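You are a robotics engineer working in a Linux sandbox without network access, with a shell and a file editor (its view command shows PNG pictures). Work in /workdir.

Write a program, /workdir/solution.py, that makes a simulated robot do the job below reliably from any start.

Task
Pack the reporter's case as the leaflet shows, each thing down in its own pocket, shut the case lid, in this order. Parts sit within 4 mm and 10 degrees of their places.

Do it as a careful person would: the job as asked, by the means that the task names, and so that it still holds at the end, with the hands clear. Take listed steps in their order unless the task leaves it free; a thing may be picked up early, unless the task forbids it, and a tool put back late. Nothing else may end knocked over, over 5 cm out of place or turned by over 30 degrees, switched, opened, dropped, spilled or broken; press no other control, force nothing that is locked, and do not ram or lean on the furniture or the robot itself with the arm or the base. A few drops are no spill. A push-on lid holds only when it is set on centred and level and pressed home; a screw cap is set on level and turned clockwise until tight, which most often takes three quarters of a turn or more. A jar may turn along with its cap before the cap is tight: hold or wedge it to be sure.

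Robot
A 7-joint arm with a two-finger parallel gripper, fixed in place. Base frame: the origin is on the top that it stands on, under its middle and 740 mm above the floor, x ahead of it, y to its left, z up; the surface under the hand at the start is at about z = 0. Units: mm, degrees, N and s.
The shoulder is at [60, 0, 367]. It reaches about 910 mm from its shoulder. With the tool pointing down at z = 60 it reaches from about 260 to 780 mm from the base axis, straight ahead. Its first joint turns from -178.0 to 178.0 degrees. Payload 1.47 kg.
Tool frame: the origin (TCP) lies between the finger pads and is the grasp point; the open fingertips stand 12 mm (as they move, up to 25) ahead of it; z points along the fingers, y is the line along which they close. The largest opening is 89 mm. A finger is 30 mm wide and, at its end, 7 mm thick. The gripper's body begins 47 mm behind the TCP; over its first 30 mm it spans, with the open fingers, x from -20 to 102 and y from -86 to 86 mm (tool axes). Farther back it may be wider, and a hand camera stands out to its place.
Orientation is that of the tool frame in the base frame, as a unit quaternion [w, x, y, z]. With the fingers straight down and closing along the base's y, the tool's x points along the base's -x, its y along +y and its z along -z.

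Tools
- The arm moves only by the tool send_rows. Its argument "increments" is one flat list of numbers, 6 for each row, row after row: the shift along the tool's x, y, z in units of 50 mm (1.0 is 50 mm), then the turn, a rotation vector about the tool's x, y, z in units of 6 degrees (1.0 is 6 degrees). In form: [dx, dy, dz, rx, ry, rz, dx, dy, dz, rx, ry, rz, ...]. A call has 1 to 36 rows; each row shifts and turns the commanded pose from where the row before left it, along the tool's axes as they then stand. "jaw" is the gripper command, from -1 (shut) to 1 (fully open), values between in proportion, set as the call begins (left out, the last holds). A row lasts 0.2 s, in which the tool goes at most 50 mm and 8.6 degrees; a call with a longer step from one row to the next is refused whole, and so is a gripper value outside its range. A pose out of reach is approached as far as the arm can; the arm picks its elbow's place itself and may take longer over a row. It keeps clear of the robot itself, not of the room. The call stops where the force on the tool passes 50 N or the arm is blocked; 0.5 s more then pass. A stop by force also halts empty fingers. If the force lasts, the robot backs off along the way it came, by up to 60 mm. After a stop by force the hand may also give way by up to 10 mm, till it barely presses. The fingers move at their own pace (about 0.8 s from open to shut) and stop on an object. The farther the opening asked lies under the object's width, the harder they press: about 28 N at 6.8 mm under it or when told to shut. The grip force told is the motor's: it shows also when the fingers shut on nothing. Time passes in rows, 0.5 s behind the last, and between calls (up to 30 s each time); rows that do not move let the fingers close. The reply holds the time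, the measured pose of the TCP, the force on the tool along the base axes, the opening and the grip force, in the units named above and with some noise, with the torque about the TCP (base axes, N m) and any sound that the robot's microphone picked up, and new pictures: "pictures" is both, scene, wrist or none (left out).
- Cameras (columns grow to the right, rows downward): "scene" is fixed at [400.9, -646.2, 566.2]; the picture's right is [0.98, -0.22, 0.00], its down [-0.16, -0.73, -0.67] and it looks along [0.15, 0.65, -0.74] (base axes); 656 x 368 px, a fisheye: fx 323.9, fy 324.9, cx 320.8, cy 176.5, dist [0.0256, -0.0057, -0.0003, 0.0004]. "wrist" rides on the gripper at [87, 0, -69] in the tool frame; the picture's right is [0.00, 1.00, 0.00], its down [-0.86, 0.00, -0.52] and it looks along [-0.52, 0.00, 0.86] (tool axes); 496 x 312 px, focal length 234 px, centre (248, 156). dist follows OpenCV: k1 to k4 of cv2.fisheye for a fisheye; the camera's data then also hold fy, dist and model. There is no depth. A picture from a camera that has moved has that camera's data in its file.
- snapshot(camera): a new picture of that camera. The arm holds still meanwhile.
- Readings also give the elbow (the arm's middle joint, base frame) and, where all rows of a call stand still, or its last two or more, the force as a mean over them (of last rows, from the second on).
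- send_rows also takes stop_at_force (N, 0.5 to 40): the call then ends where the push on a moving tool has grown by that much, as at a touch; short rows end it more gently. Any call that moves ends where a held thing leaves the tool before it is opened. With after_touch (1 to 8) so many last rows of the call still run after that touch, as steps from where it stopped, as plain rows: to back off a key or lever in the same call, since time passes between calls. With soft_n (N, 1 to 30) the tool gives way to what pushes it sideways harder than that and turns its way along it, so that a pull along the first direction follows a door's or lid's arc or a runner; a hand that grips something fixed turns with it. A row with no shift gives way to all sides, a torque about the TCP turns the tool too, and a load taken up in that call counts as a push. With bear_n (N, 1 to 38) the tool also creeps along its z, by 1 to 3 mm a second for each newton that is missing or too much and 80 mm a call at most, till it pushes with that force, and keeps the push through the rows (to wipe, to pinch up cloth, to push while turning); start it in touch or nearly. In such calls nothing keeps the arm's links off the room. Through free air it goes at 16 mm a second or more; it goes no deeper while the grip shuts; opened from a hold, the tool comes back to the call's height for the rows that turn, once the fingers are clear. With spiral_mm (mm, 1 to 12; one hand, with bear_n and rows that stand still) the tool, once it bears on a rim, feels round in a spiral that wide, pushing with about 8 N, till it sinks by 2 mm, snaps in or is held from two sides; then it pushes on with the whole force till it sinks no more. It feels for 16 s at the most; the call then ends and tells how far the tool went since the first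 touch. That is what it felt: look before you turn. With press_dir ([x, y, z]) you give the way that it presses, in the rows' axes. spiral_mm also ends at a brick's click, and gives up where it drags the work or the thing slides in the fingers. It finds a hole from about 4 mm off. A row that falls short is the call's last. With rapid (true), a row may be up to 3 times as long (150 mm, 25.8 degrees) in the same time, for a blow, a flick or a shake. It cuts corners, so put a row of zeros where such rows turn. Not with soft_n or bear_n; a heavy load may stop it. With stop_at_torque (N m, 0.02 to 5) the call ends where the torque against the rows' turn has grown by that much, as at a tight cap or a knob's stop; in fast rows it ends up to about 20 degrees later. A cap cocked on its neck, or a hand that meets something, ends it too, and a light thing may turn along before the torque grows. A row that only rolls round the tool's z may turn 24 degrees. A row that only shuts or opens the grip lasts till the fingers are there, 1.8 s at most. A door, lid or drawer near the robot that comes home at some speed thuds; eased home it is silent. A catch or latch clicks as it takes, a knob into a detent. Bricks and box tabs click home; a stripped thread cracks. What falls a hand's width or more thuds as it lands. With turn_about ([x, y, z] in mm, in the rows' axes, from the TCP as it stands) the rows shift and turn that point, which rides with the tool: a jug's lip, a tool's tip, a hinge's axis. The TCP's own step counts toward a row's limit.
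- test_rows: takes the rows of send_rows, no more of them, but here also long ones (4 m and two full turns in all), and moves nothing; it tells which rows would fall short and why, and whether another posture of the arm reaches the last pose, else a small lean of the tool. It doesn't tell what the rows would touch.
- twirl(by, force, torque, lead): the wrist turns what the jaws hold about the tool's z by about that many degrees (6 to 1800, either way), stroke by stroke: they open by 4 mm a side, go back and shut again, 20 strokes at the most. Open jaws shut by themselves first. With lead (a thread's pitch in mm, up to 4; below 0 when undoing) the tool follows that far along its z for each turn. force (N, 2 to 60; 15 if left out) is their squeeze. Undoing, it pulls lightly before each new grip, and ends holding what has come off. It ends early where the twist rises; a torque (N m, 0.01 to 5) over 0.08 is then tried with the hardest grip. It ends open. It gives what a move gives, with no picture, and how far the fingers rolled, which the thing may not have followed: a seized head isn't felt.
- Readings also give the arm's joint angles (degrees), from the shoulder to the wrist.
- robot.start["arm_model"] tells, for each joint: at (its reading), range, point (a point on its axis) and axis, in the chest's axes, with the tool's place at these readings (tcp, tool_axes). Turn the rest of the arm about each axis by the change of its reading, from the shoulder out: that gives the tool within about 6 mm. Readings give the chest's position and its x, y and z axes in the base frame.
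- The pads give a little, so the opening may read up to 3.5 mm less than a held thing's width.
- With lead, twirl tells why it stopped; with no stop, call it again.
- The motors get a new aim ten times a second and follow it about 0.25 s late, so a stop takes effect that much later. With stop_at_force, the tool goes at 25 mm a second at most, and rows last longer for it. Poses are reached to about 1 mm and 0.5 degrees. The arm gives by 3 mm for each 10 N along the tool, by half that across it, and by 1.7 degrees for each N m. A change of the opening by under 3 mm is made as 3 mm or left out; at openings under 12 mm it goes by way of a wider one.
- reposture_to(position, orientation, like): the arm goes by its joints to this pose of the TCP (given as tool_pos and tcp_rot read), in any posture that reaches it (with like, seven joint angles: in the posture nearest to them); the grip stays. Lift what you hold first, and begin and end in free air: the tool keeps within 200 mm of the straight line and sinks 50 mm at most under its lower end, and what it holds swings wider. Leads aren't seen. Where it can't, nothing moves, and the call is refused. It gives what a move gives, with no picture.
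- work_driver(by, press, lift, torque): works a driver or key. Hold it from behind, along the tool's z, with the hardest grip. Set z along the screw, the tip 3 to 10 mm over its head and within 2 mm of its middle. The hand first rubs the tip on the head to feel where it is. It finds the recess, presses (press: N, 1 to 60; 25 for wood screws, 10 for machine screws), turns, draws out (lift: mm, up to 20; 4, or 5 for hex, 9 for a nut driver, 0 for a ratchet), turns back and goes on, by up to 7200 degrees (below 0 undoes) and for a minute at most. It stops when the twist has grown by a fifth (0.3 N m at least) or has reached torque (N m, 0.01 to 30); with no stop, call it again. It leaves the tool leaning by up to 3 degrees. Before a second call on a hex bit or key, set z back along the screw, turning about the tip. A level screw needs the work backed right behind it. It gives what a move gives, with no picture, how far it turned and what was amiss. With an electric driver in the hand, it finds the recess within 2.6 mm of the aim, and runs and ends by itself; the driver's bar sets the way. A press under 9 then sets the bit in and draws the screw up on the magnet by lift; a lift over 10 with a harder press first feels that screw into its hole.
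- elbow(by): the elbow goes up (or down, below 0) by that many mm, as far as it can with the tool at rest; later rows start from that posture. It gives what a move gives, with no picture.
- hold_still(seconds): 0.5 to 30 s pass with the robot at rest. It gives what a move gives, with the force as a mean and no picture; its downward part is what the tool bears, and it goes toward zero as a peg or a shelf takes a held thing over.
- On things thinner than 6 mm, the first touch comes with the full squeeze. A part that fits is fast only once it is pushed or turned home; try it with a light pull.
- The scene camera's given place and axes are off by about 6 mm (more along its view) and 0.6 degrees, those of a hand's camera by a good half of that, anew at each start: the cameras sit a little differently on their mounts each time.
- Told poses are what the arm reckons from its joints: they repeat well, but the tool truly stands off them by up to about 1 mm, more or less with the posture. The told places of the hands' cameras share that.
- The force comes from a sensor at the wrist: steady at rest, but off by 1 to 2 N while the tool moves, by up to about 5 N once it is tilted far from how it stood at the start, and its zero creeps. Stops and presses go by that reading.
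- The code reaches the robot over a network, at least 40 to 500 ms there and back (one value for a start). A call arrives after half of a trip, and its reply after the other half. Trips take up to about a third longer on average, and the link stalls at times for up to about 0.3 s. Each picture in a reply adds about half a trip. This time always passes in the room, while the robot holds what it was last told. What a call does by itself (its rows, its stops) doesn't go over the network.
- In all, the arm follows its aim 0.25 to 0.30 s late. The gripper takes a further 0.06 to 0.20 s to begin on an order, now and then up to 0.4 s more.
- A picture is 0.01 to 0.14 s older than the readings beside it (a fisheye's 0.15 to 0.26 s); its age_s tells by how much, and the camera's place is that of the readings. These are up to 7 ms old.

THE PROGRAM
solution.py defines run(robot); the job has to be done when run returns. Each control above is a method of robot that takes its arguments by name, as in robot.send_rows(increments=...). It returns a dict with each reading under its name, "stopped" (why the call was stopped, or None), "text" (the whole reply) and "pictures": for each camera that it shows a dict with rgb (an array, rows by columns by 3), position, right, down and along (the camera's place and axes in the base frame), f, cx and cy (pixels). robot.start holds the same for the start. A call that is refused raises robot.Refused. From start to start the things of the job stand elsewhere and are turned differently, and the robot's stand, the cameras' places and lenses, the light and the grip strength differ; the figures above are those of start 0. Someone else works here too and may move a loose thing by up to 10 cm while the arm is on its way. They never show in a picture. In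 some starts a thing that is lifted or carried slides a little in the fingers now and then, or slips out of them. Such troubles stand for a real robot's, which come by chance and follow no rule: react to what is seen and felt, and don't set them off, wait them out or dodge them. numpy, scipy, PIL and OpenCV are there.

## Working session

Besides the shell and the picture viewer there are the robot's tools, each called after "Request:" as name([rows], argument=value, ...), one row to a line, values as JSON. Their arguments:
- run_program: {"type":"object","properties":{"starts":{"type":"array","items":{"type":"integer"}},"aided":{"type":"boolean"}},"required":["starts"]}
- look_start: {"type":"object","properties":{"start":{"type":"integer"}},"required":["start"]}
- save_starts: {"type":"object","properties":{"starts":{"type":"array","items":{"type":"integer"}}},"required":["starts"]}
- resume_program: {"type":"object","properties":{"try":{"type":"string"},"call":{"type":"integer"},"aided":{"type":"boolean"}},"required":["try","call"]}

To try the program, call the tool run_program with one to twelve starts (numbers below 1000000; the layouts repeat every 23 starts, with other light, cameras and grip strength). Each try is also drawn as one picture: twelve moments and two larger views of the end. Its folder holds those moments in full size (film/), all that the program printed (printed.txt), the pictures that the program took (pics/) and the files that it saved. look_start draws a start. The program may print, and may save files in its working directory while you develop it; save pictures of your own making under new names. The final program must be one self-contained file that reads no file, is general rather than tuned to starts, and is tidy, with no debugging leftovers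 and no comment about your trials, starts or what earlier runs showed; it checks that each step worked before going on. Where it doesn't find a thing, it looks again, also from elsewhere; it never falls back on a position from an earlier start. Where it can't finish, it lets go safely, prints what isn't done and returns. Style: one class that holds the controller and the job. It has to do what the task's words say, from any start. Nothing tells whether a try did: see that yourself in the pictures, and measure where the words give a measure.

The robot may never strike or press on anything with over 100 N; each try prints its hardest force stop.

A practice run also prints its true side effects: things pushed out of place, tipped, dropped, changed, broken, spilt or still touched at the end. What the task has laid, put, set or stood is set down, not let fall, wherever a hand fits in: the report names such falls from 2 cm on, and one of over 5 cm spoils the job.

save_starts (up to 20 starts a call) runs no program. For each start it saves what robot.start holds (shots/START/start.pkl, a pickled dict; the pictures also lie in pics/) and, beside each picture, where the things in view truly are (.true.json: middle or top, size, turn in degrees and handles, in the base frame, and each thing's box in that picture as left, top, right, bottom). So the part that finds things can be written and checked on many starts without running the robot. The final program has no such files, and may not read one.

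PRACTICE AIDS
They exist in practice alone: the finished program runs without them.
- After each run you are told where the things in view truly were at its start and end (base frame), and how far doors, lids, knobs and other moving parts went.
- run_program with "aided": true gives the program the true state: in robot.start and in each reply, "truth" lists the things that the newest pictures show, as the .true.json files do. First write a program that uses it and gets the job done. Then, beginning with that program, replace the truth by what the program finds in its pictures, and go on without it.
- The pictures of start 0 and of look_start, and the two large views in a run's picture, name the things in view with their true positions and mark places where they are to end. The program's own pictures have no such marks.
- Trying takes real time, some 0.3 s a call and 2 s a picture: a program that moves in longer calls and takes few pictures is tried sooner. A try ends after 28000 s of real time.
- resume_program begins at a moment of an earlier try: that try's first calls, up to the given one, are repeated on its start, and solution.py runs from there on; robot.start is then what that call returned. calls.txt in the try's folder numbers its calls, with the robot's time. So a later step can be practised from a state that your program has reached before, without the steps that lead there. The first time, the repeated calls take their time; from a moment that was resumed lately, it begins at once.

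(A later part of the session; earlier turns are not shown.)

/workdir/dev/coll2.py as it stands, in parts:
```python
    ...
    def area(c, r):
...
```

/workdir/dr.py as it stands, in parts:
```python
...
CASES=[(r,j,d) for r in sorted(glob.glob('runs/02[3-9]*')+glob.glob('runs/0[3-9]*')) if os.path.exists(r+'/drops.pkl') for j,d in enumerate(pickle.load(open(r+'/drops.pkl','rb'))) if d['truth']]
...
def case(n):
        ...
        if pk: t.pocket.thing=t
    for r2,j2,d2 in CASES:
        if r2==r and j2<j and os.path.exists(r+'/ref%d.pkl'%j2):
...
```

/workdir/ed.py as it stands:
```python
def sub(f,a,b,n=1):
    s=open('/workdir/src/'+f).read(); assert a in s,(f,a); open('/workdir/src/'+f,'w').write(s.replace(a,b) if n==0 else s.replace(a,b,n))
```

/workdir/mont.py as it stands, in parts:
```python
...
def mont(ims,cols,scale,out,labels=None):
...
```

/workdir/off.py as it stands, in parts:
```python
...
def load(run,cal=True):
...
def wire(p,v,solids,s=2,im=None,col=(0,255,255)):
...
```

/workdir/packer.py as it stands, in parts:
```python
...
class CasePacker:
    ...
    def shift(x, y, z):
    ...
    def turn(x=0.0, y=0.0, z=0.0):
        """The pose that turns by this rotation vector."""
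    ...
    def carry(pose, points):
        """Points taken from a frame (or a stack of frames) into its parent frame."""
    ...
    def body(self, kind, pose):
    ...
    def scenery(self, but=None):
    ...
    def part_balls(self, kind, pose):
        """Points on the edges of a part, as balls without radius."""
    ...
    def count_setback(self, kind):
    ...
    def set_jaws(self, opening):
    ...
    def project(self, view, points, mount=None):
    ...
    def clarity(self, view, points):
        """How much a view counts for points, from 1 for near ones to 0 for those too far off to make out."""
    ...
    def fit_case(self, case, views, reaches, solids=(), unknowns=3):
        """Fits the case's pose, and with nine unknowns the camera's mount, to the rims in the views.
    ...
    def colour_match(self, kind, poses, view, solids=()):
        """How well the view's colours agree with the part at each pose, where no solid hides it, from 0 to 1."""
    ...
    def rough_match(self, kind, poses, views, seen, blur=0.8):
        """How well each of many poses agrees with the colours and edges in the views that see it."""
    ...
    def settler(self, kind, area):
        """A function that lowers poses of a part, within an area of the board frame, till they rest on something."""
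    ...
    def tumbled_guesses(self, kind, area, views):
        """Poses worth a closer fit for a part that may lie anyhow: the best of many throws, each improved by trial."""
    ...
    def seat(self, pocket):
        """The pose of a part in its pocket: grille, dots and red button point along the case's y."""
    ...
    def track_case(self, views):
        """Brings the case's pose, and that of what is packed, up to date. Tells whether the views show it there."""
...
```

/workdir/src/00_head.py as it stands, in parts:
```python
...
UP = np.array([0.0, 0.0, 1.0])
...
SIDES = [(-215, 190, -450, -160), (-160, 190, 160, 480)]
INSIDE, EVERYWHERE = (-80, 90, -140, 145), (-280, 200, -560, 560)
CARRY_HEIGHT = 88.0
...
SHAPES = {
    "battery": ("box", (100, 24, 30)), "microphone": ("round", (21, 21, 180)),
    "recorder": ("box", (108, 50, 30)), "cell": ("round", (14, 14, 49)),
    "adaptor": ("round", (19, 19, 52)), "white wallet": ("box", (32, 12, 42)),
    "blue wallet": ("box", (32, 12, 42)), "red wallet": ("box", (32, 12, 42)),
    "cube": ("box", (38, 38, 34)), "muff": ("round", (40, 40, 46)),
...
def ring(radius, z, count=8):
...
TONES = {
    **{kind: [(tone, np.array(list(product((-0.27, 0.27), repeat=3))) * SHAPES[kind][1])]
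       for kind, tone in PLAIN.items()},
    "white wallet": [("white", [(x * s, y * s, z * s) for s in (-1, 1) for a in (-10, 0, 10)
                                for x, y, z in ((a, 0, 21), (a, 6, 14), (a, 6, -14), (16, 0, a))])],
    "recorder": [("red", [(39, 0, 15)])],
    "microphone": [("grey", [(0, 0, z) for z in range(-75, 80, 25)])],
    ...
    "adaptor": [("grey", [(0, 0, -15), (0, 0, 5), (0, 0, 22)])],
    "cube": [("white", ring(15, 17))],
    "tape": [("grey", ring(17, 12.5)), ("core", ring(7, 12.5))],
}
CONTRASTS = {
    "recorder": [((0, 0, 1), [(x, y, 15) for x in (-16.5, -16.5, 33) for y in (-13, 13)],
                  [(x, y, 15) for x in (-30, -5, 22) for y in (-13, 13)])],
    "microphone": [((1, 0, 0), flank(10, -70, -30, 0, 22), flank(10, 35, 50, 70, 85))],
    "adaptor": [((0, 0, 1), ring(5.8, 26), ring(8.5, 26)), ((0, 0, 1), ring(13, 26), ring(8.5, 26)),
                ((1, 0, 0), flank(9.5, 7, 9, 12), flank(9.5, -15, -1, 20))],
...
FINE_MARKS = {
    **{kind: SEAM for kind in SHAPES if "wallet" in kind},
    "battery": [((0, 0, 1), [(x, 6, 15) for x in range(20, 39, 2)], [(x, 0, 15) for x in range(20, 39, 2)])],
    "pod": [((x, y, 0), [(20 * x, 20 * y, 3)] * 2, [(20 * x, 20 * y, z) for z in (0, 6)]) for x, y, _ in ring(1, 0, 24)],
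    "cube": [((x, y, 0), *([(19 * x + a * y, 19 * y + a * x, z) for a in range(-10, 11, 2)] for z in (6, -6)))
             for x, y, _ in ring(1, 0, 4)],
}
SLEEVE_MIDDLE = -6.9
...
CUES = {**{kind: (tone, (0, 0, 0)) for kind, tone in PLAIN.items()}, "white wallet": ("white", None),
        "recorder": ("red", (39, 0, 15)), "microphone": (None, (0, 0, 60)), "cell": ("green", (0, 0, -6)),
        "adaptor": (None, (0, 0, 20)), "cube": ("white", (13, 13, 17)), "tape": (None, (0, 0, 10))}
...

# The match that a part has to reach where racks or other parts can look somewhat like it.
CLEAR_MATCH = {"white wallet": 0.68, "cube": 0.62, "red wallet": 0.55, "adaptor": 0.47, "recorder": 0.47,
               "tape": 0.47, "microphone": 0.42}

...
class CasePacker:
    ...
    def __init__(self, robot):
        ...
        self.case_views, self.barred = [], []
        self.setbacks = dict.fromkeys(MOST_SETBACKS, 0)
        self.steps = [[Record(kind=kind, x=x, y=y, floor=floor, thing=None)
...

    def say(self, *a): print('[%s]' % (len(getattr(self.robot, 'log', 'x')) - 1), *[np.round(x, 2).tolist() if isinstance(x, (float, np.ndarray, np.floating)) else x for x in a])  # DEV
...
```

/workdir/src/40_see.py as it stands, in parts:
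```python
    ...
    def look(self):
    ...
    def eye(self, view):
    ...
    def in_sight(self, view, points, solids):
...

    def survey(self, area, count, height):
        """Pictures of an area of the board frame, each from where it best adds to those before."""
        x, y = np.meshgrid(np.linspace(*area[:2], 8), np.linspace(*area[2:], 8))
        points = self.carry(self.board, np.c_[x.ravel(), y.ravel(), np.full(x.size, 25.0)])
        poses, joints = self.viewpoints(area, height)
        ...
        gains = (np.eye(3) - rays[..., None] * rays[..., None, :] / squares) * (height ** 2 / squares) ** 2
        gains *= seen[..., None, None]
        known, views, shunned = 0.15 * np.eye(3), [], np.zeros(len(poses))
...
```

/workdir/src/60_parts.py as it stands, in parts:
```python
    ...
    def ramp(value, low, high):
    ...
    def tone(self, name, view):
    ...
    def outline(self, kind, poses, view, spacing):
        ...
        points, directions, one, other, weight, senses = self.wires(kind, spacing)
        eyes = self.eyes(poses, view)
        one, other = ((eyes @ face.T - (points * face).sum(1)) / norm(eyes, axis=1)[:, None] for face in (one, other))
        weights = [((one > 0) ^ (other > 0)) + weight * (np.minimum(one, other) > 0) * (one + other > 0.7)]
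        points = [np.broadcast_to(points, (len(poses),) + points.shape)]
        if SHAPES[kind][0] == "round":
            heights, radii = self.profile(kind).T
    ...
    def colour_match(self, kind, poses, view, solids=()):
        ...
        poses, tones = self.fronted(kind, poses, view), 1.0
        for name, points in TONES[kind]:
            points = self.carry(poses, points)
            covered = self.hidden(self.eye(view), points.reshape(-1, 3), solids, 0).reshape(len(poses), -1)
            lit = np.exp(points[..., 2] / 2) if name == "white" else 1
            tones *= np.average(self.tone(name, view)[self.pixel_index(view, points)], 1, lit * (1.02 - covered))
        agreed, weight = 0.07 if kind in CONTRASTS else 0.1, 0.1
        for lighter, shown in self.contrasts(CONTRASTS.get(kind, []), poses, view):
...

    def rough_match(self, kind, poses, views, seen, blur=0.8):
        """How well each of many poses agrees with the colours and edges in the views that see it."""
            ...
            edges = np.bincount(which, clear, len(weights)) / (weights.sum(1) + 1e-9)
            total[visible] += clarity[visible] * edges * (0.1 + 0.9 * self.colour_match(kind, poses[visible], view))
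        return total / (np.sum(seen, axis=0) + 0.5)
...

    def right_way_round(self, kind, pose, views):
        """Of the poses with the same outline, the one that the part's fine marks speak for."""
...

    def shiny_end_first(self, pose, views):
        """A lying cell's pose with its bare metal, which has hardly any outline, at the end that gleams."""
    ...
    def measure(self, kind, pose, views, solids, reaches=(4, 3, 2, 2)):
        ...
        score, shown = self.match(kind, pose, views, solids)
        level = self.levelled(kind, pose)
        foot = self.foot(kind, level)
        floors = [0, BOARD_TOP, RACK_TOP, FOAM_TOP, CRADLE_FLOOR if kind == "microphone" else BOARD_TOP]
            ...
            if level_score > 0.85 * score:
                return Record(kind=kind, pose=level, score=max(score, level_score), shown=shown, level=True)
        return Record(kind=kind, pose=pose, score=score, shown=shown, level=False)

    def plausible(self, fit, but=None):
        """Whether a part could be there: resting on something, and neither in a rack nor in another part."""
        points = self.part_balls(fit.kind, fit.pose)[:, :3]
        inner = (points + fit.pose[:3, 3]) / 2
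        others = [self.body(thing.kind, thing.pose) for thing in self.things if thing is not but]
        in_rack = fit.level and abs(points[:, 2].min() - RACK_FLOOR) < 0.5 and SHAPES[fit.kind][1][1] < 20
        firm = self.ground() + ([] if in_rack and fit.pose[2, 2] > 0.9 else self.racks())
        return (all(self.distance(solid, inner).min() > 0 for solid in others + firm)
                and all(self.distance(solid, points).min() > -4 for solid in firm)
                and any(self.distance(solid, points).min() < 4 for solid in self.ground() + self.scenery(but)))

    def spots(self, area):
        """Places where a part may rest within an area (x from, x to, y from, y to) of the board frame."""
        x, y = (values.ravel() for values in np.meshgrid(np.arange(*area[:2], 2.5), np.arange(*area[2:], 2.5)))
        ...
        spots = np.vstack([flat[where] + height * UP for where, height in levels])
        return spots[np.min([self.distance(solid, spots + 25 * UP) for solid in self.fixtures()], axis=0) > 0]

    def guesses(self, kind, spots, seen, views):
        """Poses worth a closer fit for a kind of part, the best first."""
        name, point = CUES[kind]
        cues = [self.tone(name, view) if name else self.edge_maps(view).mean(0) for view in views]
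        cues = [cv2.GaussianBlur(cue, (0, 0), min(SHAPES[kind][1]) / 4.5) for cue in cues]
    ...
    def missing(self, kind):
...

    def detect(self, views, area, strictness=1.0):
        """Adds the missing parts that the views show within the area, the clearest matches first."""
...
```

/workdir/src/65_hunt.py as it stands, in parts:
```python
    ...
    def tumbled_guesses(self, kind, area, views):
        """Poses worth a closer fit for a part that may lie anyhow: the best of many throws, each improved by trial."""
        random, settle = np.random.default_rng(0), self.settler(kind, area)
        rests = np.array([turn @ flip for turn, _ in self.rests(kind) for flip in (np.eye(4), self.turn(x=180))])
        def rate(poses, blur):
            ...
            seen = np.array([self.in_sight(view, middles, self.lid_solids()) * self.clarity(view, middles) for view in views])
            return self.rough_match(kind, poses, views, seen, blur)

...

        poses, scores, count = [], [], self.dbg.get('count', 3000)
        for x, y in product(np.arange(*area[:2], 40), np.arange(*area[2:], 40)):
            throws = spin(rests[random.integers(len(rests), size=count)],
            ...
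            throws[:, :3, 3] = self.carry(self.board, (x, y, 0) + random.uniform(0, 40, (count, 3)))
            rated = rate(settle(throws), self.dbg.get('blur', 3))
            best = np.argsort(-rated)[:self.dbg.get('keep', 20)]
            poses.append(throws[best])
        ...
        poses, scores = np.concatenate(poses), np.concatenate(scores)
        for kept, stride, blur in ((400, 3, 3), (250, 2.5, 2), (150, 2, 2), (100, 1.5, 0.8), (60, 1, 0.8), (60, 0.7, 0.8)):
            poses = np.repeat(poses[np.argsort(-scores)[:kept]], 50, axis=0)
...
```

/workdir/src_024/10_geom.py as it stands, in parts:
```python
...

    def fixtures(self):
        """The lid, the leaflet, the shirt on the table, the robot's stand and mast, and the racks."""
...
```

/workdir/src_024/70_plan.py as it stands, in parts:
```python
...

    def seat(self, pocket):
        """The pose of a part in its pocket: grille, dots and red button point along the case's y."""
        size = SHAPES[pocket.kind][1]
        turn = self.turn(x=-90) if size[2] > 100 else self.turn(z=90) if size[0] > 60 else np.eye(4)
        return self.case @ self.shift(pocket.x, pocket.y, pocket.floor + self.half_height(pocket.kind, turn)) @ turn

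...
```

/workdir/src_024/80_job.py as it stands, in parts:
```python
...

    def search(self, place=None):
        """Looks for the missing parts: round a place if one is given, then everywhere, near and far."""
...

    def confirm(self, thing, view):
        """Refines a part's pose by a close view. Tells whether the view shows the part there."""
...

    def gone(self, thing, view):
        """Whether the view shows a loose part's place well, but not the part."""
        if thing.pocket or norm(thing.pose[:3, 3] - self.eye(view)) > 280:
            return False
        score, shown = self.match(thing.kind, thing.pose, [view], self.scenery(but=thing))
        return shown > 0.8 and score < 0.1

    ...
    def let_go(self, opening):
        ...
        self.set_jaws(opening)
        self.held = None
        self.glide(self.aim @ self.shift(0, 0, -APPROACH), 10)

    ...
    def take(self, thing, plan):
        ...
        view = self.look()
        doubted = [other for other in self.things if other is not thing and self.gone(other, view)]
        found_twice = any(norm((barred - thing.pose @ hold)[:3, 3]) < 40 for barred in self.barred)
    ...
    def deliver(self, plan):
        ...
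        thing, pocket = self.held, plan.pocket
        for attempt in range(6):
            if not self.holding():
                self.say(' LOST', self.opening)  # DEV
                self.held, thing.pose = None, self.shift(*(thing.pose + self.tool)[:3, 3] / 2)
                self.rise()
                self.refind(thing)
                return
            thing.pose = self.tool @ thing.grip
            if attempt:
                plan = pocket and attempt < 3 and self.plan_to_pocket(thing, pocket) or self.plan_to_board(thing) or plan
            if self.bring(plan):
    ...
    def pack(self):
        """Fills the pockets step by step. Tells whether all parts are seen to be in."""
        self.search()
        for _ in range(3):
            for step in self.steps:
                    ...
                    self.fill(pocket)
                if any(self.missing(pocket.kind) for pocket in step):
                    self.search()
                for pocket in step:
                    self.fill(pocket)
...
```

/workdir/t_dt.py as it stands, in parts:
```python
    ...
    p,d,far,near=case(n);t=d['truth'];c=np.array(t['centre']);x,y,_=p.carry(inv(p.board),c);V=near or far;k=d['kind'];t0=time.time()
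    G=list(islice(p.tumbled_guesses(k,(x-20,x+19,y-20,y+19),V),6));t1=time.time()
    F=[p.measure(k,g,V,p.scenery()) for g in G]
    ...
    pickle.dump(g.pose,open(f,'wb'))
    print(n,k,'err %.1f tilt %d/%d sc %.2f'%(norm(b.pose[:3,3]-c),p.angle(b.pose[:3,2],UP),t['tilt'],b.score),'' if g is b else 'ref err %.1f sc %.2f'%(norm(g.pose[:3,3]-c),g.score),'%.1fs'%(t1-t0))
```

```bash
cd /workdir && export OMP_NUM_THREADS=1 && python3 - <<'E'
from ed import sub
sub('00_head.py','''    "cube": [((x, y, 0), *([(19 * x + a * y, 19 * y + a * x, z) for a in range(-10, 11, 2)] for z in (6, -6)))
             for x, y, _ in ring(1, 0, 4)],
''','''    "cube": [((x, y, 0), *([(19 * x + a * y, 19 * y + a * x, z) for a in range(-10, 11, 2) for z in heights]
                           for heights in ((5, 7), (-1, 13)))) for x, y, _ in ring(1, 0, 4)],
''')
sub('00_head.py','''    "recorder": [("red", [(39, 0, 15)])],''','''    "recorder": [("red", [(39, 0, 15)]), ("grey", [(x, 0, 0) for x in (-40, -20)])],''')
sub('00_head.py','''    "cube": [("white", ring(15, 17))],
    "tape": [("grey", ring(17, 12.5)), ("core", ring(7, 12.5))],''','''    "cube": [("white", [point for point in product((-17, -13, 13, 17), repeat=3) if np.abs(point).sum() == 43])],
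    "tape": [("grey", ring(17, 12.4)), ("core", ring(7, 12.5))],''')
sub('60_parts.py','''        for name, points in TONES[kind]:
            points = self.carry(poses, points)''','''        eyes = self.eyes(poses, view)
        for name, points in TONES[kind]:
            on_top = all(z == SHAPES[kind][1][2] / 2 for _, _, z in points)
            averted = on_top * self.ramp(eyes[:, 2] / norm(eyes, axis=1), 0.35, 0.1)
            points = self.carry(poses, points)''')
sub('60_parts.py','''            tones *= np.average(self.tone(name, view)[self.pixel_index(view, points)], 1, lit * (1.02 - covered))
''','''            tone = np.average(self.tone(name, view)[self.pixel_index(view, points)], 1, lit * (1.02 - covered))
            tones *= averted + (1 - averted) * tone
''')
E
cat > t_drop.py <<'E'
"""far-view hunt on the drop cases: true score/rank and best false score"""
from dr import *
import sys
from multiprocessing import Pool
cv2.setNumThreads(1)
def one(n):
    r,j,d=CASES[n];p,d,far,near=case(n);t=d['truth'];c=np.array(t['centre']);x,y,_=p.carry(inv(p.board),d['place']);k=d['kind'];t0=time.time()
    for a in sys.argv[2:]: p.dbg[a.split('=')[0]]=eval(a.split('=')[1])
    G=list(islice(p.tumbled_guesses(k,(x-140,x+139,y-140,y+139),far),12))+[p.seat(q) for q in p.pockets if q.kind==k and not q.thing];t1=time.time()
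    F=[f for f in (p.measure(k,g,far,p.scenery()) for g in G) if p.plausible(f) and f.shown>1]
    e=lambda f:norm(f.pose[:3,3]-c)
    return '%d %s %d/%d/%d %ds'%(n,k[:5],*[100*max([f.score for f in F if a<=e(f)<b]+[0]) for a,b in((0,3),(3,25),(25,999))],t1-t0)
if __name__=='__main__':
    N=[n for n in range(len(CASES)) if n not in(5,13)] if sys.argv[1]=='all' else eval(sys.argv[1])
    with Pool(2) as P: print(' | '.join(P.map(one,N,5)))
E
time python3 t_drop.py all
```

```text
0 recor 43/33/33 8s | 1 cell 70/56/31 7s | 2 cell 77/84/32 7s | 3 adapt 0/42/36 10s | 4 adapt 63/66/32 10s | 6 red w 80/43/44 5s | 7 tape 83/31/33 8s | 8 batte 78/49/7 6s | 9 micro 71/0/41 9s | 10 cell 81/79/42 8s | 11 cell 70/55/40 7s | 12 cell 71/56/41 7s | 14 adapt 72/0/77 11s | 15 blue  80/58/5 6s | 16 red w 90/49/10 6s | 17 pod 74/47/0 6s | 18 batte 80/62/40 6s | 19 micro 79/56/36 8s | 20 cell 86/30/26 8s | 21 cell 86/34/32 7s | 22 adapt 0/45/28 11s | 23 adapt 76/0/29 10s | 24 adapt 61/31/41 11s | 25 white 85/42/0 7s | 26 blue  92/51/5 6s | 27 muff 92/79/0 6s | 28 pod 84/67/0 5s | 29 tape 89/0/40 7s | 30 batte 74/37/3 7s | 31 micro 0/0/25 8s | 32 cell 71/36/25 7s | 33 cell 49/12/25 7s | 34 cell 0/49/83 7s | 35 adapt 71/27/33 9s | 36 blue  82/58/0 6s | 37 tape 83/43/33 7s | 38 batte 85/48/35 6s | 39 cell 61/33/14 7s | 40 cell 81/26/3 7s | 41 adapt 64/0/32 10s | 42 white 96/55/58 7s | 43 red w 92/71/4 6s | 44 cube 88/23/28 9s | 45 muff 95/86/3 6s | 46 pod 79/39/3 6s | 47 tape 86/24/69 7s | 48 micro 59/0/29 8s | 49 recor 79/0/29 8s | 50 cell 0/30/34 7s | 51 cell 84/24/28 7s | 52 adapt 70/41/29 11s | 53 adapt 68/34/29 10s | 54 red w 87/69/3 6s | 55 pod 67/49/4 6s
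real	4m25.487s
user	8m13.352s
sys	0m4.622s
```

```bash
cd /workdir && export OMP_NUM_THREADS=1 && python3 - <<'E'
s=open('src/65_hunt.py').read()
a=s.index('        for kept, stride, blur in')
s=s[:a]+'''        for kept, stride, blur in self.dbg.get('sched', TRIALS):
            poses = np.repeat(self.distinct(poses, scores, 8)[:kept], 50, axis=0)
            steps = random.normal(0, stride, (len(poses), 6)) * (np.arange(len(poses)) % 50 > 0)[:, None]
            poses[:, :3, 3] += steps[:, :3]
            rated = rate(spin(poses, 2 * steps[:, 3:] / max(SHAPES[kind][1])), blur)
            rated = (rated * self.ramp(np.abs(settle(poses.copy()) - poses)[:, 2, 3], 25, 4)).reshape(-1, 50)
            poses, scores = poses[50 * np.arange(len(rated)) + rated.argmax(1)], rated.max(1)
        return list(self.distinct(poses, scores, 12)[:12])

    @staticmethod
    def distinct(poses, scores, pitch):
        """The best pose of each group with about the same place and axis, the best first."""
        poses = poses[np.argsort(-scores)]
        groups = np.rint(np.c_[poses[:, :3, 3] / pitch, 1.4 * poses[:, :3, 2]])
        return poses[np.sort(np.unique(groups, axis=0, return_index=True)[1])]

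'''
open('src/65_hunt.py','w').write(s)
from ed import sub
sub('00_head.py','''# The match that a part has''','''# The rounds in which poses of a tumbled part are improved: how many are kept, the stride and the blur (pixels).
TRIALS = [(600, 3, 3), (400, 2.5, 2), (300, 2, 2), (200, 1.5, 2), (150, 1.5, 0.8), (100, 1, 0.8), (60, 1, 0.8),
          (60, 0.7, 0.8)]

# The match that a part has''')
s=open('dr.py').read()
s=s.replace("    for r2,j2,d2 in CASES:","    p.track_case(far)\n    for r2,j2,d2 in CASES:")
open('dr.py','w').write(s)
s=open('t_dt.py').read()
s=s.replace("G=list(islice(p.tumbled_guesses(k,(x-20,x+19,y-20,y+19),V),6))","p.things=[q for q in p.things if norm(q.pose[:3,3]-c)>12];V=near+far;G=p.tumbled_guesses(k,(x-40,x+39,y-40,y+39),V)+[p.shift(*c)@p.turn(z=t['yaw'])]")
s=s.replace("    print(n,k,'err","    if norm(b.pose[:3,3]-c)>2 or b.score<.6: print(n,k,'err")
open('t_dt.py','w').write(s)
E
(python3 t_dt.py 0 f > v/o0.txt 2>&1 &  sleep 2; python3 t_dt.py 1 f > v/o1.txt 2>&1; wait); cat v/o0.txt v/o1.txt | sort -n; python3 t_drop.py [0,3,22,31,34,14,47,50,33,2]
```

```text
6 red wallet err 18.3 tilt 154/0 sc 0.36 ref err 4.3 sc 0.17 2.7s
13 adaptor err 0.5 tilt 0/0 sc 0.54  4.3s
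14 adaptor err 45.4 tilt 0/0 sc 0.70 ref err 0.4 sc 0.61 4.2s
33 cell err 50.2 tilt 68/0 sc 0.67 ref err 0.7 sc 0.45 3.1s
34 cell err 0.6 tilt 89/90 sc 0.51  2.7s
35 adaptor err 0.4 tilt 0/0 sc 0.58  4.4s
48 microphone err 1.1 tilt 70/39 sc 0.55  3.9s
49 recorder err 9.8 tilt 168/30 sc 0.35 ref err 0.9 sc 0.26 4.3s
0 recor 50/28/35 10s | 3 adapt 66/45/36 12s | 22 adapt 0/45/30 13s | 31 micro 0/0/44 9s | 34 cell 0/45/83 9s | 14 adapt 71/52/77 13s | 47 tape 86/34/69 8s | 50 cell 60/9/26 8s | 33 cell 49/23/24 8s | 2 cell 76/83/27 8s
```

```bash
cd /workdir && export OMP_NUM_THREADS=1 && cat > t_dv.py <<'E'
"""t_dv.py n,n : far views of drop cases with reference (green) and best found (yellow)"""
from dr import *
import sys
ims=[]
for n in eval(sys.argv[1]):
    r,j,d=CASES[n];p,d,far,near=case(n);k=d['kind'];ref=pickle.load(open(r+'/ref%d.pkl'%j,'rb'));x,y,_=p.carry(inv(p.board),d['place']);A=(x-140,x+139,y-140,y+139)
    F=[f for f in (p.measure(k,g,far,p.scenery()) for g in p.tumbled_guesses(k,A,far)) if p.plausible(f) and f.shown>1];b=max(F,key=lambda f:f.score)
    seen=np.ones((len(far),1));f=p.measure(k,ref,far,p.scenery())
    print(n,k,'ref sc %.2f shown %.1f plaus %d'%(f.score,f.shown,p.plausible(f)),'col',np.round([p.colour_match(k,ref[None],v)[0] for v in far],2),'settle %.1f'%(p.settler(k,A)(ref[None].copy())[0,2,3]-ref[2,3]),'rough',[[round(p.rough_match(k,q[None],far,seen,bl)[0],3) for bl in(3,.8)] for q in(ref,b.pose)],p.carry(inv(p.board),b.pose[:3,3]).round())
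    for v in far:
        im=wire(p,v,[p.body(k,b.pose)],2,wire(p,v,[p.body(k,ref)],2,col=(0,255,0)));u=(p.project(v,ref[:3,3])*2).astype(int)
        ims.append(cv2.warpAffine(im,np.array([[1,0,150.-u[0]],[0,1,120-u[1]]]),(300,240)))
mont(ims,5,1,'v/a.png')
E
python3 t_dv.py [0,22,31,34,47]
```

```text
0 recorder ref sc 0.76 shown 3.1 plaus 1 col [0.97 0.   0.97 0.93 0.  ] settle -0.0 rough [[np.float64(0.247), np.float64(0.407)], [np.float64(0.175), np.float64(0.264)]] [ 136. -251.   25.]
22 adaptor ref sc 0.65 shown 3.3 plaus 1 col [0.64 0.97 0.65 0.64 0.  ] settle 0.3 rough [[np.float64(0.187), np.float64(0.314)], [np.float64(0.13), np.float64(0.186)]] [ 60. 130.  40.]
31 microphone ref sc 0.55 shown 2.5 plaus 1 col [0.54 0.4  0.97 0.82 0.8 ] settle 4.8 rough [[np.float64(0.119), np.float64(0.207)], [np.float64(0.086), np.float64(0.15)]] [ -63. -186.   66.]
34 cell ref sc 0.07 shown 2.0 plaus 1 col [0.05 0.25 0.   0.75 0.  ] settle -0.9 rough [[np.float64(0.04), np.float64(0.046)], [np.float64(0.142), np.float64(0.255)]] [ 69. -99.  89.]
47 tape ref sc 0.86 shown 2.7 plaus 1 col [0.61 0.97 0.   0.97 0.97] settle -0.4 rough [[np.float64(0.209), np.float64(0.402)], [np.float64(0.211), np.float64(0.413)]] [-57.  68.  50.]
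```

View /workdir/v/a.png

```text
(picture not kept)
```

```bash
cd /workdir && export OMP_NUM_THREADS=1 && python3 - <<'E'
from ed import sub
sub('65_hunt.py','''            steps = random.normal(0, stride, (len(poses), 6)) * (np.arange(len(poses)) % 50 > 0)[:, None]
            poses[:, :3, 3] += steps[:, :3]
            rated = rate(spin(poses, 2 * steps[:, 3:] / max(SHAPES[kind][1])), blur)
            rated = (rated * self.ramp(np.abs(settle(poses.copy()) - poses)[:, 2, 3], 25, 4)).reshape(-1, 50)
''','''            steps = stride * random.standard_t(2, (len(poses), 6)) * (np.arange(len(poses)) % 50 > 0)[:, None]
            poses[:, :3, 3] += np.einsum("nij,nj->ni", poses[:, :3, :3], steps[:, :3] * np.maximum(size / 50, 0.7))
            rated = rate(spin(poses, 1.6 * steps[:, 3:] / size.max()), blur)
            rated = (rated * self.ramp(np.abs(settle(poses.copy()) - poses)[:, 2, 3], 16, 4)).reshape(-1, 50)
''')
sub('65_hunt.py','''random, settle = np.random.default_rng(0), self.settler(kind, area)''','''random, settle, size = np.random.default_rng(self.dbg.get('seed', 0)), self.settler(kind, area), np.array(SHAPES[kind][1])''')
sub('65_hunt.py','''        poses, scores, count = [], [], self.dbg.get('count', 3000)
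        for x, y in product(np.arange(*area[:2], 40), np.arange(*area[2:], 40)):''','''        poses, scores, count = [], [], 3000
        tiles = list(product(np.arange(*area[:2], 40), np.arange(*area[2:], 40)))
        for x, y in tiles * (1 + 50 // len(tiles)):''')
sub('65_hunt.py',"self.dbg.get('blur', 3)",'3');sub('65_hunt.py',"self.dbg.get('keep', 20)",'20')
E
for s in 0 1 2; do python3 t_drop.py [0,3,22,31,48,9,49,23,24,42] seed=$s; done
```

```text
0 recor 50/33/35 17s | 3 adapt 65/42/36 19s | 22 adapt 0/0/32 21s | 31 micro 0/0/26 13s | 48 micro 59/0/25 16s | 9 micro 71/0/41 16s | 49 recor 80/0/32 15s | 23 adapt 76/34/32 20s | 24 adapt 60/0/50 21s | 42 white 96/58/8 14s
0 recor 76/30/29 17s | 3 adapt 66/39/31 17s | 22 adapt 65/28/34 19s | 31 micro 0/0/25 13s | 48 micro 59/0/30 15s | 9 micro 72/19/42 16s | 49 recor 81/30/28 15s | 23 adapt 76/42/30 19s | 24 adapt 60/0/53 21s | 42 white 96/55/60 13s
0 recor 76/29/36 16s | 3 adapt 0/42/32 17s | 22 adapt 0/42/29 19s | 31 micro 54/0/25 12s | 48 micro 59/0/27 15s | 9 micro 71/0/41 16s | 49 recor 56/0/30 15s | 23 adapt 76/33/32 19s | 24 adapt 60/0/51 20s | 42 white 96/66/50 13s
```

```bash
cd /workdir && export OMP_NUM_THREADS=1 && cat > t_dg.py <<'E'
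from dr import *
import sys
from multiprocessing import Pool
def one(a):
    n,seed=a
    r,j,d=CASES[n];p,d,far,near=case(n);k=d['kind'];ref=pickle.load(open(r+'/ref%d.pkl'%j,'rb'));x,y,_=p.carry(inv(p.board),d['place']);A=(x-140,x+139,y-140,y+139);p.dbg['seed']=seed
    for a in sys.argv[2:]: p.dbg[a.split('=')[0]]=eval(a.split('=')[1])
    D=p.distinct;s=['%d/%d %s'%(n,seed,k[:4])]
    def dist(poses,scores,pitch):
        o=D(poses,scores,pitch);e=norm((o-ref)[:,:3,3],axis=1);an=np.degrees(np.arccos(np.clip(o[:,:3,2]@ref[:3,2],-1,1)));m=e+an*max(SHAPES[k][1])/120
        i=np.flatnonzero(m<max(12,max(SHAPES[k][1])/6));s.append('#%d(%d,%d)'%(i[0],e[i[0]],an[i[0]]) if len(i) else '-');return o
    p.distinct=dist;p.tumbled_guesses(k,A,far);return ' '.join(s)
with Pool(2) as P: print('\n'.join(P.map(one,list(product(eval(sys.argv[1]),(0,2))))))
E
python3 t_dg.py [0,3,22,31]
```

```text
0/0 reco - - - - - - - - -
0/2 reco #0(6,0) #0(2,1) #0(2,1) #0(1,2) #0(0,2) #0(0,2) #0(0,3) #0(0,3) #0(0,3)
3/0 adap #115(2,17) #9(2,8) #6(2,8) #7(2,7) #2(2,7) #2(2,7) #1(2,4) #1(2,4) #1(1,3)
3/2 adap - - - - - - - - -
22/0 adap - - - - - - - - -
22/2 adap - - - - - - - - -
31/0 micr #829(3,11) - - - - - - - -
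31/2 micr #282(14,4) #58(1,3) #62(1,3) #74(1,2) #36(1,0) #12(1,0) #8(1,0) #4(1,0) #7(1,0)
```

```bash
cd /workdir && export OMP_NUM_THREADS=1 && python3 - <<'E'
from ed import sub
sub('60_parts.py','seen, blur=0.8):','seen, blur=0.8, colour=0.9):')
sub('60_parts.py','''            total[visible] += clarity[visible] * edges * (0.1 + 0.9 * self.colour_match(kind, poses[visible], view))''','''            colours = 1 - colour + colour * self.colour_match(kind, poses[visible], view)
            total[visible] += clarity[visible] * edges * colours''')
sub('65_hunt.py','seen, blur)',"seen, blur, self.dbg.get('col', 0.9) if blur > 2 else 0.9)")
sub('65_hunt.py','rate(settle(throws), 3)',"rate(settle(throws), self.dbg.get('blur', 3))")
sub('65_hunt.py','[:20]',"[:self.dbg.get('keep', 20)]")
s=open('t_dg.py').read().replace("return ' '.join(s)","return ' '.join(s[:3]+s[-1:])").replace("print('\\n'.join","print(' | '.join")
open('t_dg.py','w').write(s)
E
for o in "col=0.3" "col=0.6" "col=0.3 blur=5" "col=0.6 keep=100"; do echo $o; python3 t_dg.py [0,3,22,31] $o; done
```

```text
col=0.3
0/0 reco #94(16,0) - - | 0/2 reco #0(6,0) #0(2,1) #0(0,3) | 3/0 adap #282(2,17) #2(2,3) #1(1,4) | 3/2 adap - #69(3,17) #1(1,2) | 22/0 adap #13(5,13) #0(3,9) #0(1,3) | 22/2 adap #0(2,12) #0(3,5) #0(0,1) | 31/0 micr #649(9,6) - - | 31/2 micr #172(14,4) #303(14,4) #7(0,0)
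col=0.6
0/0 reco - - #0(3,10) | 0/2 reco #0(6,0) #0(1,1) #0(0,1) | 3/0 adap #139(2,17) #18(1,5) #1(0,4) | 3/2 adap - #33(4,8) #1(0,3) | 22/0 adap #62(5,13) #8(3,7) #0(1,2) | 22/2 adap #4(2,12) #1(3,7) #0(0,1) | 31/0 micr #659(3,14) - - | 31/2 micr #138(14,4) #73(2,3) #12(0,0)
col=0.3 blur=5
0/0 reco #113(10,5) #67(5,5) #0(2,8) | 0/2 reco #0(6,0) #0(2,1) #0(0,3) | 3/0 adap #325(2,17) #10(4,8) #1(0,0) | 3/2 adap - #47(2,7) #1(0,2) | 22/0 adap #17(3,8) #0(3,9) #0(0,1) | 22/2 adap #3(2,12) #0(1,4) #0(0,0) | 31/0 micr #716(9,6) - - | 31/2 micr #301(14,4) #151(2,2) #18(0,0)
col=0.6 keep=100
0/0 reco #977(13,0) - #0(3,10) | 0/2 reco #0(6,0) #0(1,1) #0(0,1) | 3/0 adap #148(2,17) - #1(2,4) | 3/2 adap - #47(5,8) #1(0,2) | 22/0 adap #62(5,13) #6(3,7) #0(0,0) | 22/2 adap #4(2,12) #1(3,7) #0(0,1) | 31/0 micr #868(3,14) - - | 31/2 micr #138(14,4) #71(2,3) -
```

```bash
cd /workdir && export OMP_NUM_THREADS=1 && cat > src/65_hunt.py <<'E'
    # ------------------------------------------------------------------ finding a part that has tumbled

    def around(self, pose, radius):
        """The area of the board frame round a pose."""
        x, y, _ = self.carry(inv(self.board), pose[:3, 3])
        return x - radius, x + radius, y - radius, y + radius

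    def relief(self, kind, area):
        """A function that tells how far poses of a part within an area float over what lies under them."""
        pitch, corner = 2.0, np.subtract(area[::2], 100)
        x, y = np.mgrid[corner[0]:area[1] + 100:pitch, corner[1]:area[3] + 100:pitch]
        drops = self.carry(self.board, np.c_[x.ravel(), y.ravel(), np.full(x.size, CARRY_HEIGHT)])
        solids = self.ground() + self.racks() + [self.body(thing.kind, thing.pose) for thing in self.things]
        falling = np.arange(len(drops))
        while len(falling):
            gaps = [self.distance(solid, drops[falling]) for solid in solids] + [self.foam_distance(drops[falling])]
            gap = np.min(gaps, axis=0)
            drops[falling, 2] -= np.where(gap > 0, np.maximum(gap, 1), 0)
            falling = falling[gap > 0]
        heights = ndimage.minimum_filter(drops[:, 2].reshape(x.shape), 2)
        outline = self.part_balls(kind, np.eye(4))[:, :3]

        def floating(poses):
            points = self.carry(inv(self.board) @ poses, outline)
            cells = np.clip(np.ceil((points[..., :2] - corner) / pitch), 0, np.subtract(x.shape, 1)).astype(int)
            return (points[..., 2] - heights[cells[..., 0], cells[..., 1]]).min(1)
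        return floating

    @staticmethod
    def distinct(poses, scores, pitch):
        """The best pose of each group with about the same place and axis, the best first."""
        poses = poses[np.argsort(-scores)]
        groups = np.rint(np.c_[poses[:, :3, 3] / pitch, 1.4 * poses[:, :3, 2]])
        return poses[np.sort(np.unique(groups, axis=0, return_index=True)[1])]

    def tumbled_guesses(self, kind, area, views, hints):
        """Poses worth a closer fit for a part that may lie anyhow: the best of many throws, improved by trial.

        Some of the throws are turned about like the hints.
        """
        random, floating, size = self.random, self.relief(kind, area), np.array(SHAPES[kind][1])
        rests = np.array([turn @ flip for turn, _ in self.rests(kind) for flip in self.flips(kind)])

        def rate(some, blur):
            seen = np.array([self.in_sight(view, some[:, :3, 3], self.lid_solids()) * self.clarity(view, some[:, :3, 3])
                             for view in views])
            return self.rough_match(kind, some, views, seen, blur, colour=0.5 if blur > 2 else 0.9)

        def spin(some, turns):
            some[:, :3, :3] = Rotation.from_rotvec(turns).as_matrix() @ some[:, :3, :3]
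            return some

        poses, scores, count, brood = [], [], 3000, 50
        tiles = list(product(np.arange(area[0], area[1] - 1, 40), np.arange(area[2], area[3] - 1, 40)))
        for x, y in tiles * (1 + 50 // len(tiles)):
            throws = spin(random.choice(rests, count), random.uniform(0, 2 * np.pi, (count, 1)) * UP)
            for number, hint in enumerate(hints):
                throws[number::4] = hint
            throws = spin(throws, random.normal(size=(count, 3)) * random.choice((0, 0.25, 0.5), (count, 1)))
            throws[:, :3, 3] = self.carry(self.board, (x, y, 0) + random.uniform(0, 40, (count, 3)))
            throws[:, 2, 3] -= floating(throws)
            rated = rate(throws, 4)
            best = np.argsort(-rated)[:30]
            poses.append(throws[best])
            scores.append(rated[best])
        poses, scores = np.concatenate(poses), np.concatenate(scores)
        for kept, stride, blur in TRIALS:
            poses = np.repeat(self.distinct(poses, scores, max(8, size.max() / 10))[:kept], brood, axis=0)
            steps = stride * random.standard_t(2, (len(poses), 6)) * (np.arange(len(poses)) % brood > 0)[:, None]
            poses[:, :3, 3] += np.einsum("nij,nj->ni", poses[:, :3, :3], steps[:, :3] * np.maximum(size / 50, 0.7))
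            poses = spin(poses, 1.6 * steps[:, 3:] / size.max())
            rated = (rate(poses, blur) * self.ramp(np.abs(floating(poses)), 16, 4)).reshape(-1, brood)
            poses, scores = poses[brood * np.arange(len(rated)) + rated.argmax(1)], rated.max(1)
        return list(self.distinct(poses, scores, 12)[:20])

    def likely_fits(self, kind, area, views, hints):
        """The plausible fits of a part within an area, level or not, in any pocket or none, the best first."""
        guesses = hints + self.tumbled_guesses(kind, area, views, hints)
        guesses += islice(self.guesses(kind, *self.spots(area, views), views), 5)
        guesses += [self.seat(pocket, kind) @ flip for pocket in self.pockets for flip in self.flips(kind)[:2]
                    if not pocket.thing and min(SHAPES[kind][1][:2]) < min(SHAPES[pocket.kind][1][:2]) + 2]
        fits = [self.measure(kind, guess, views, self.scenery()) for guess in guesses]
        best = max(fits, key=self.merit)
        fits += [self.measure(kind, best.pose @ flip, views, self.scenery()) for flip in self.flips(kind)]
        return sorted((fit for fit in fits if fit.shown > 0.8 and self.plausible(fit)), key=self.merit, reverse=True)

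    def examine(self, fit):
        """The best fit near a doubtful one, by views from close by."""
        height = max(45.0, fit.pose[2, 3])
        views = self.survey(self.around(fit.pose, 30), 4, 150 + height, height, whole=True)
        views += fit.views if len(views) < 3 else []
        fits = self.likely_fits(fit.kind, self.around(fit.pose, 40), views, [fit.pose])
        self.say(' examined', fit.kind, self.carry(inv(self.board), fit.pose[:3, 3]), fit.score, '->', *[(self.carry(inv(self.board), f.pose[:3, 3]).round().tolist(), round(self.angle(f.pose[:3, 2], UP)), round(float(f.score), 2)) for f in fits[:1]])  # DEV
        self.unburden(views)
        return fits[:1]

    def hunt(self, kind, area, views, hints, trail):
        """Adds missing parts of a kind, however they lie, once close views bear them out.

        The trail holds the fits examined so far, what came of them, and the margin now asked of a match.
        """
        clear, looks = CLEAR_MATCH[kind], 2 + self.missing(kind)
        for fit in self.likely_fits(kind, area, views, hints):
            fresh = all(old.kind != kind or norm((old.pose - fit.pose)[:3, 3]) > 25 for old in trail.examined)
            if looks and self.missing(kind) and fresh and fit.score > 0.6 * clear and self.plausible(fit):
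                looks -= 1
                trail.examined.append(fit)
                trail.fits += self.examine(fit)
                self.adopt(trail.fits, MARGINS[0])
        self.adopt(trail.fits, trail.margin)

E
python3 - <<'E'
from ed import sub
s=open('src/60_parts.py').read()
a=s.index('    def detect(self')
s=s[:a]+'''    @staticmethod
    def merit(fit):
        return fit.score * fit.shown / (fit.shown + 0.5) + 0.01 * fit.pose[2, 2]

    @staticmethod
    def unburden(views):
        for view in views:
            view.edges, view.tones = {}, {}

    def adopt(self, fits, margin=0.0):
        """Takes the fits that match clearly enough for the missing parts, the best first."""
        for fit in sorted(fits, key=self.merit, reverse=True):
            if self.missing(fit.kind) and self.plausible(fit):
                score, shown = self.match(fit.kind, fit.pose, fit.views, self.near(fit.pose[:3, 3], self.scenery()))
                fit.score = score  # DEV
                if score > CLEAR_MATCH[fit.kind] + margin and shown > 1:
                    self.things.append(Record(kind=fit.kind, pose=self.right_way_round(fit.kind, fit.pose, fit.views),
                                              level=fit.level, views=list(fit.views), pocket=None))
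                    self.register(self.things[-1])
                    fit.used = self.things[-1]  # DEV

    def detect(self, views, area):
        """Adds the missing parts that the views show standing or lying within the area."""
        (spots, seen), fits = self.spots(area, views), []
        for kind in filter(self.missing, SHAPES):
            guesses = islice(self.guesses(kind, spots, seen, views), 3 + 5 * self.missing(kind))
            fits += [self.measure(kind, guess, views, self.scenery()) for guess in guesses]
        self.dbg.setdefault('fits', []).extend(fits)  # DEV
        self.adopt(fits)
        self.unburden(views)

'''
a=s.index('    def right_way_round');b=s.index('    def shiny_end_first')
s=s[:a]+'''    def flips(self, kind):
        """The turns that leave a part's outline about as it is."""
        shape, size = SHAPES[kind]
        turns = [(0, 0, 0), (180, 0, 0)] + [(0, 180, 0), (0, 0, 180)] * (size[0] > 60)
        turns += [(90, 0, 0), (-90, 0, 0), (0, 90, 0), (0, -90, 0)] * (shape == "box" and size[0] == size[1])
        return np.array([self.turn(*turn) for turn in turns])

    def right_way_round(self, kind, pose, views):
        """Of the poses with the same outline, the one whose fine marks are seen wherever they should be."""
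        if kind == "cell" and abs(pose[2, 2]) < 0.7:
            return self.shiny_end_first(pose, views)
        if kind not in FINE_MARKS:
            return pose @ self.turn(x=180) if kind == "tape" and pose[2, 2] < 0 else pose
        poses = pose @ self.flips(kind)
        votes = 0.04 * poses[:, 2, 2]
        for view in views:
            if self.in_sight(view, pose[None, :3, 3], self.lid_solids())[0]:
                marks = list(self.contrasts(FINE_MARKS[kind] + CONTRASTS.get(kind, []), poses, view))
                votes += (sum((np.minimum(lighter.mean(1), 0.4) - 0.09) * shown for lighter, shown in marks)
                          / (sum(shown for _, shown in marks) + 0.5) * self.clarity(view, pose[:3, 3]))
        self.dbg['votes'] = votes  # DEV
        return poses[votes.argmax()]

'''+s[b:]
open('src/60_parts.py','w').write(s)
sub('60_parts.py','''                return Record(kind=kind, pose=level, score=max(score, level_score), shown=shown, level=True)
        return Record(kind=kind, pose=pose, score=score, shown=shown, level=False)''','''                fit.pose, fit.score, fit.level = level, max(score, level_score), True
        return fit''')
sub('60_parts.py','''        level = self.levelled(kind, pose)
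        foot =''','''        fit = Record(kind=kind, pose=pose, score=score, shown=shown, level=False, views=views)
        level = self.levelled(kind, pose)
        foot =''')
sub('60_parts.py','''resting on something, and neither in a rack nor in another part."""''','''resting on something, and not inside anything."""''')
sub('60_parts.py','''        return (all(self.distance(solid, inner).min() > 0 for solid in others + firm)
''','''        return (all(self.distance(solid, inner).min() > 0 for solid in others + firm)
                and self.foam_distance(inner).min() > 0
''')
sub('60_parts.py','def plausible(self, fit, but=None)','def plausible(self, fit)')
sub('60_parts.py','for thing in self.things if thing is not but]\n        in_rack','for thing in self.things]\n        in_rack')
sub('60_parts.py','self.ground() + self.scenery(but)))','self.ground() + self.scenery()))')
sub('60_parts.py','''    def spots(self, area):
        """Places where a part may rest within an area (x from, x to, y from, y to) of the board frame."""''','''    def spots(self, area, views):
        """Free places for a part within an area of the board frame, and how well each view shows them."""''')
sub('60_parts.py','''        return spots[np.min([self.distance(solid, spots + 25 * UP) for solid in self.fixtures()], axis=0) > 0]
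''','''        gaps = [self.distance(solid, spots + 25 * UP) for solid in self.fixtures()]
        gaps += [self.distance(self.body(thing.kind, thing.pose), spots + 8 * UP) for thing in self.things]
        seen = np.array([self.in_sight(view, spots + 30 * UP, self.fixtures() + self.foam())
                         * self.clarity(view, spots + 30 * UP) for view in views])
        free = (np.min(gaps, axis=0) > 0) & (seen.sum(0) > 1)
        return spots[free], seen[:, free]
''')
sub('60_parts.py','''        name, point = CUES[kind]
''','''        if not len(spots):
            return
        name, point = CUES[kind]
''')
sub('10_geom.py','''    def fixtures(self):''','''    def foam_distance(self, points):
        """How far each point lies outside the case, whose empty pockets are hollow."""
        gaps = [self.distance(self.case_solid(), points)]
        for pocket in self.pockets:
            shape, size = SHAPES[pocket.kind]
            width, length, _ = np.abs(self.case[:3, :3].T @ self.seat(pocket)[:3, :3]) @ size + 2
            if not pocket.thing:
                hollow = self.solid(self.case @ self.shift(pocket.x, pocket.y, pocket.floor + 100), (width, length, 200),
                                    shape if length < 60 else "box")
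                gaps.append(-self.distance(hollow, points))
        return np.max(gaps, axis=0)

    def fixtures(self):''')
sub('70_plan.py','''    def seat(self, pocket):
        """The pose of a part in its pocket: grille, dots and red button point along the case's y."""
        size = SHAPES[pocket.kind][1]''','''    def seat(self, pocket, kind=None):
        """The pose of a pocket's part, or another, in it: grille, dots and red button point along the case's y."""
        kind = kind or pocket.kind
        size = SHAPES[kind][1]''')
sub('70_plan.py','pocket.floor + self.half_height(pocket.kind, turn))','pocket.floor + self.half_height(kind, turn))')
sub('00_head.py','''# The match that a part has to reach where racks or other parts can look somewhat like it.
CLEAR_MATCH = {"white wallet": 0.68, "cube": 0.62, "red wallet": 0.55, "adaptor": 0.47, "recorder": 0.47,
               "tape": 0.47, "microphone": 0.42}''','''# The match that a part has to reach, more where racks or other parts can look somewhat like it,
# and what is added to that in each round of a search.
CLEAR_MATCH = {**dict.fromkeys(SHAPES, 0.35), "white wallet": 0.68, "cube": 0.62, "red wallet": 0.55,
               "adaptor": 0.47, "recorder": 0.47, "tape": 0.47, "microphone": 0.42}
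MARGINS = (0.08, 0.0, -0.06)''')
sub('00_head.py','''        self.setbacks = dict''','''        self.random = np.random.default_rng(0)
        self.setbacks = dict''')
sub('00_head.py','''INSIDE, EVERYWHERE = (-80, 90, -140, 145), (-280, 200, -560, 560)''','''INSIDE, ALONGSIDE, EVERYWHERE = (-80, 90, -140, 145), (-215, 190, -450, 480), (-280, 200, -560, 560)''')
sub('40_see.py','''    def survey(self, area, count, height):
        """Pictures of an area of the board frame, each from where it best adds to those before."""''','''    def survey(self, area, count, height, level=25.0, whole=False):
        """Pictures of an area of the board frame, or each of the whole of it, from where they best add to the others."""''')
sub('40_see.py','np.full(x.size, 25.0)','np.full(x.size, level)')
sub('40_see.py','''        gains *= seen[..., None, None]''','''        gains *= (seen * seen.mean(1, keepdims=True) ** (8 * whole))[..., None, None]''')
s=open('src/80_job.py').read()
a=s.index('    def search(self');b=s.index('    def confirm(self')
s=s[:a]+'''    def overview(self, areas, height):
        """Pictures of some areas, by which the case is tracked and parts that are gone are forgotten."""
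        self.count_setback("searches")
        self.set_jaws(0)
        views = [view for area, count in areas for view in self.survey(area, count, height)] or [self.look()]
        if not self.track_case(views):
            self.refind_case()
        elif self.case_views:
            self.case, self.mount, _, _ = self.fit_case(self.case, self.case_views + views, (3, 2, 2),
                                                        self.lid_solids(), unknowns=9)
            self.board = self.case
        self.case_views = []
        self.things = [thing for thing in self.things if not self.gone(thing, views)]
        return views

    def search(self, kinds, hints=()):
        """Looks for missing parts till those of these kinds are found: round a hinted pose, then ever farther off."""
        near = self.around(hints[0], 140) if hints else None
        rounds = [(near, [(near, 5)], 235), (ALONGSIDE, [(SIDES[1], 7), (INSIDE, 4), (SIDES[0], 7)], 215),
                  (EVERYWHERE, [(EVERYWHERE, 16)], 290)]
        trail = Record(examined=[], fits=[])
        for (area, shots, height), trail.margin in zip(rounds, MARGINS):
            if area and any(map(self.missing, kinds)):
                views = self.overview(shots, height)
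                for kind in filter(self.missing, SHAPES):
                    self.hunt(kind, area, views, list(hints) if kind in kinds else [], trail)
                self.unburden(views)
                self.say('search', len(views), 'missing', list(filter(self.missing, SHAPES)))  # DEV

    def refind(self, thing):
        """Forgets a part that doesn't seem to be where it was and looks for it. Tells whether it had moved."""
        self.say('REFIND', thing.kind)  # DEV
        self.things = [other for other in self.things if other is not thing]
        if thing.pocket:
            thing.pocket.thing = None
        self.search([thing.kind], [thing.pose])
        self.say(' found', [(self.carry(inv(self.board), t.pose[:3, 3]).round(1).tolist(), round(self.angle(t.pose[:3, 2], UP)), bool(t.pocket)) for t in self.things[-1:] if t.kind == thing.kind])  # DEV
        return all(norm((other.pose - thing.pose)[:3, 3]) > 4 for other in self.things)

'''+s[b:]
open('src/80_job.py','w').write(s)
sub('80_job.py','''    def gone(self, thing, view):
        """Whether the view shows a loose part's place well, but not the part."""
        if thing.pocket or norm(thing.pose[:3, 3] - self.eye(view)) > 280:
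            return False
        score, shown = self.match(thing.kind, thing.pose, [view], self.scenery(but=thing))
        return shown > 0.8 and score < 0.1''','''    def gone(self, thing, views):
        """Whether the views show a loose part's place well, but not the part."""
        views = [view for view in views if norm(thing.pose[:3, 3] - self.eye(view)) < 280 and not thing.pocket]
        score, shown = self.match(thing.kind, thing.pose, views, self.scenery(but=thing))
        return shown > 0.8 and score < np.interp(shown, (1, 2), (0.1, 0.2))''')
sub('80_job.py','self.gone(other, view)]','self.gone(other, [view])]')
sub('80_job.py','''                self.held, thing.pose = None, self.shift(*(thing.pose + self.tool)[:3, 3] / 2)
''','''                self.held = None
''')
sub('80_job.py','''        for attempt in range(6):
            if not self.holding():''','''        for attempt in range(6):
            thing.pose = self.tool @ thing.grip
            if not self.holding():''')
sub('80_job.py','''                return
            thing.pose = self.tool @ thing.grip
''','''                return
''')
sub('80_job.py','''        self.search()
        for _ in range(3):''','''        self.detect(self.overview([(area, 6) for area in SIDES], 250), ALONGSIDE)
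        self.say('detect: missing', list(filter(self.missing, SHAPES)))  # DEV
        self.search(SHAPES)
        for _ in range(3):''')
sub('80_job.py','''                if any(self.missing(pocket.kind) for pocket in step):
                    self.search()
''','''                self.search([pocket.kind for pocket in step])
''')
E
grep -h -B3 -A6 "LOST" runs/021_start{0,3}/say.txt | cut -c1-200 | grep -v "case \[\|seen\|grip" | head -50
```

```text
(no output)
```

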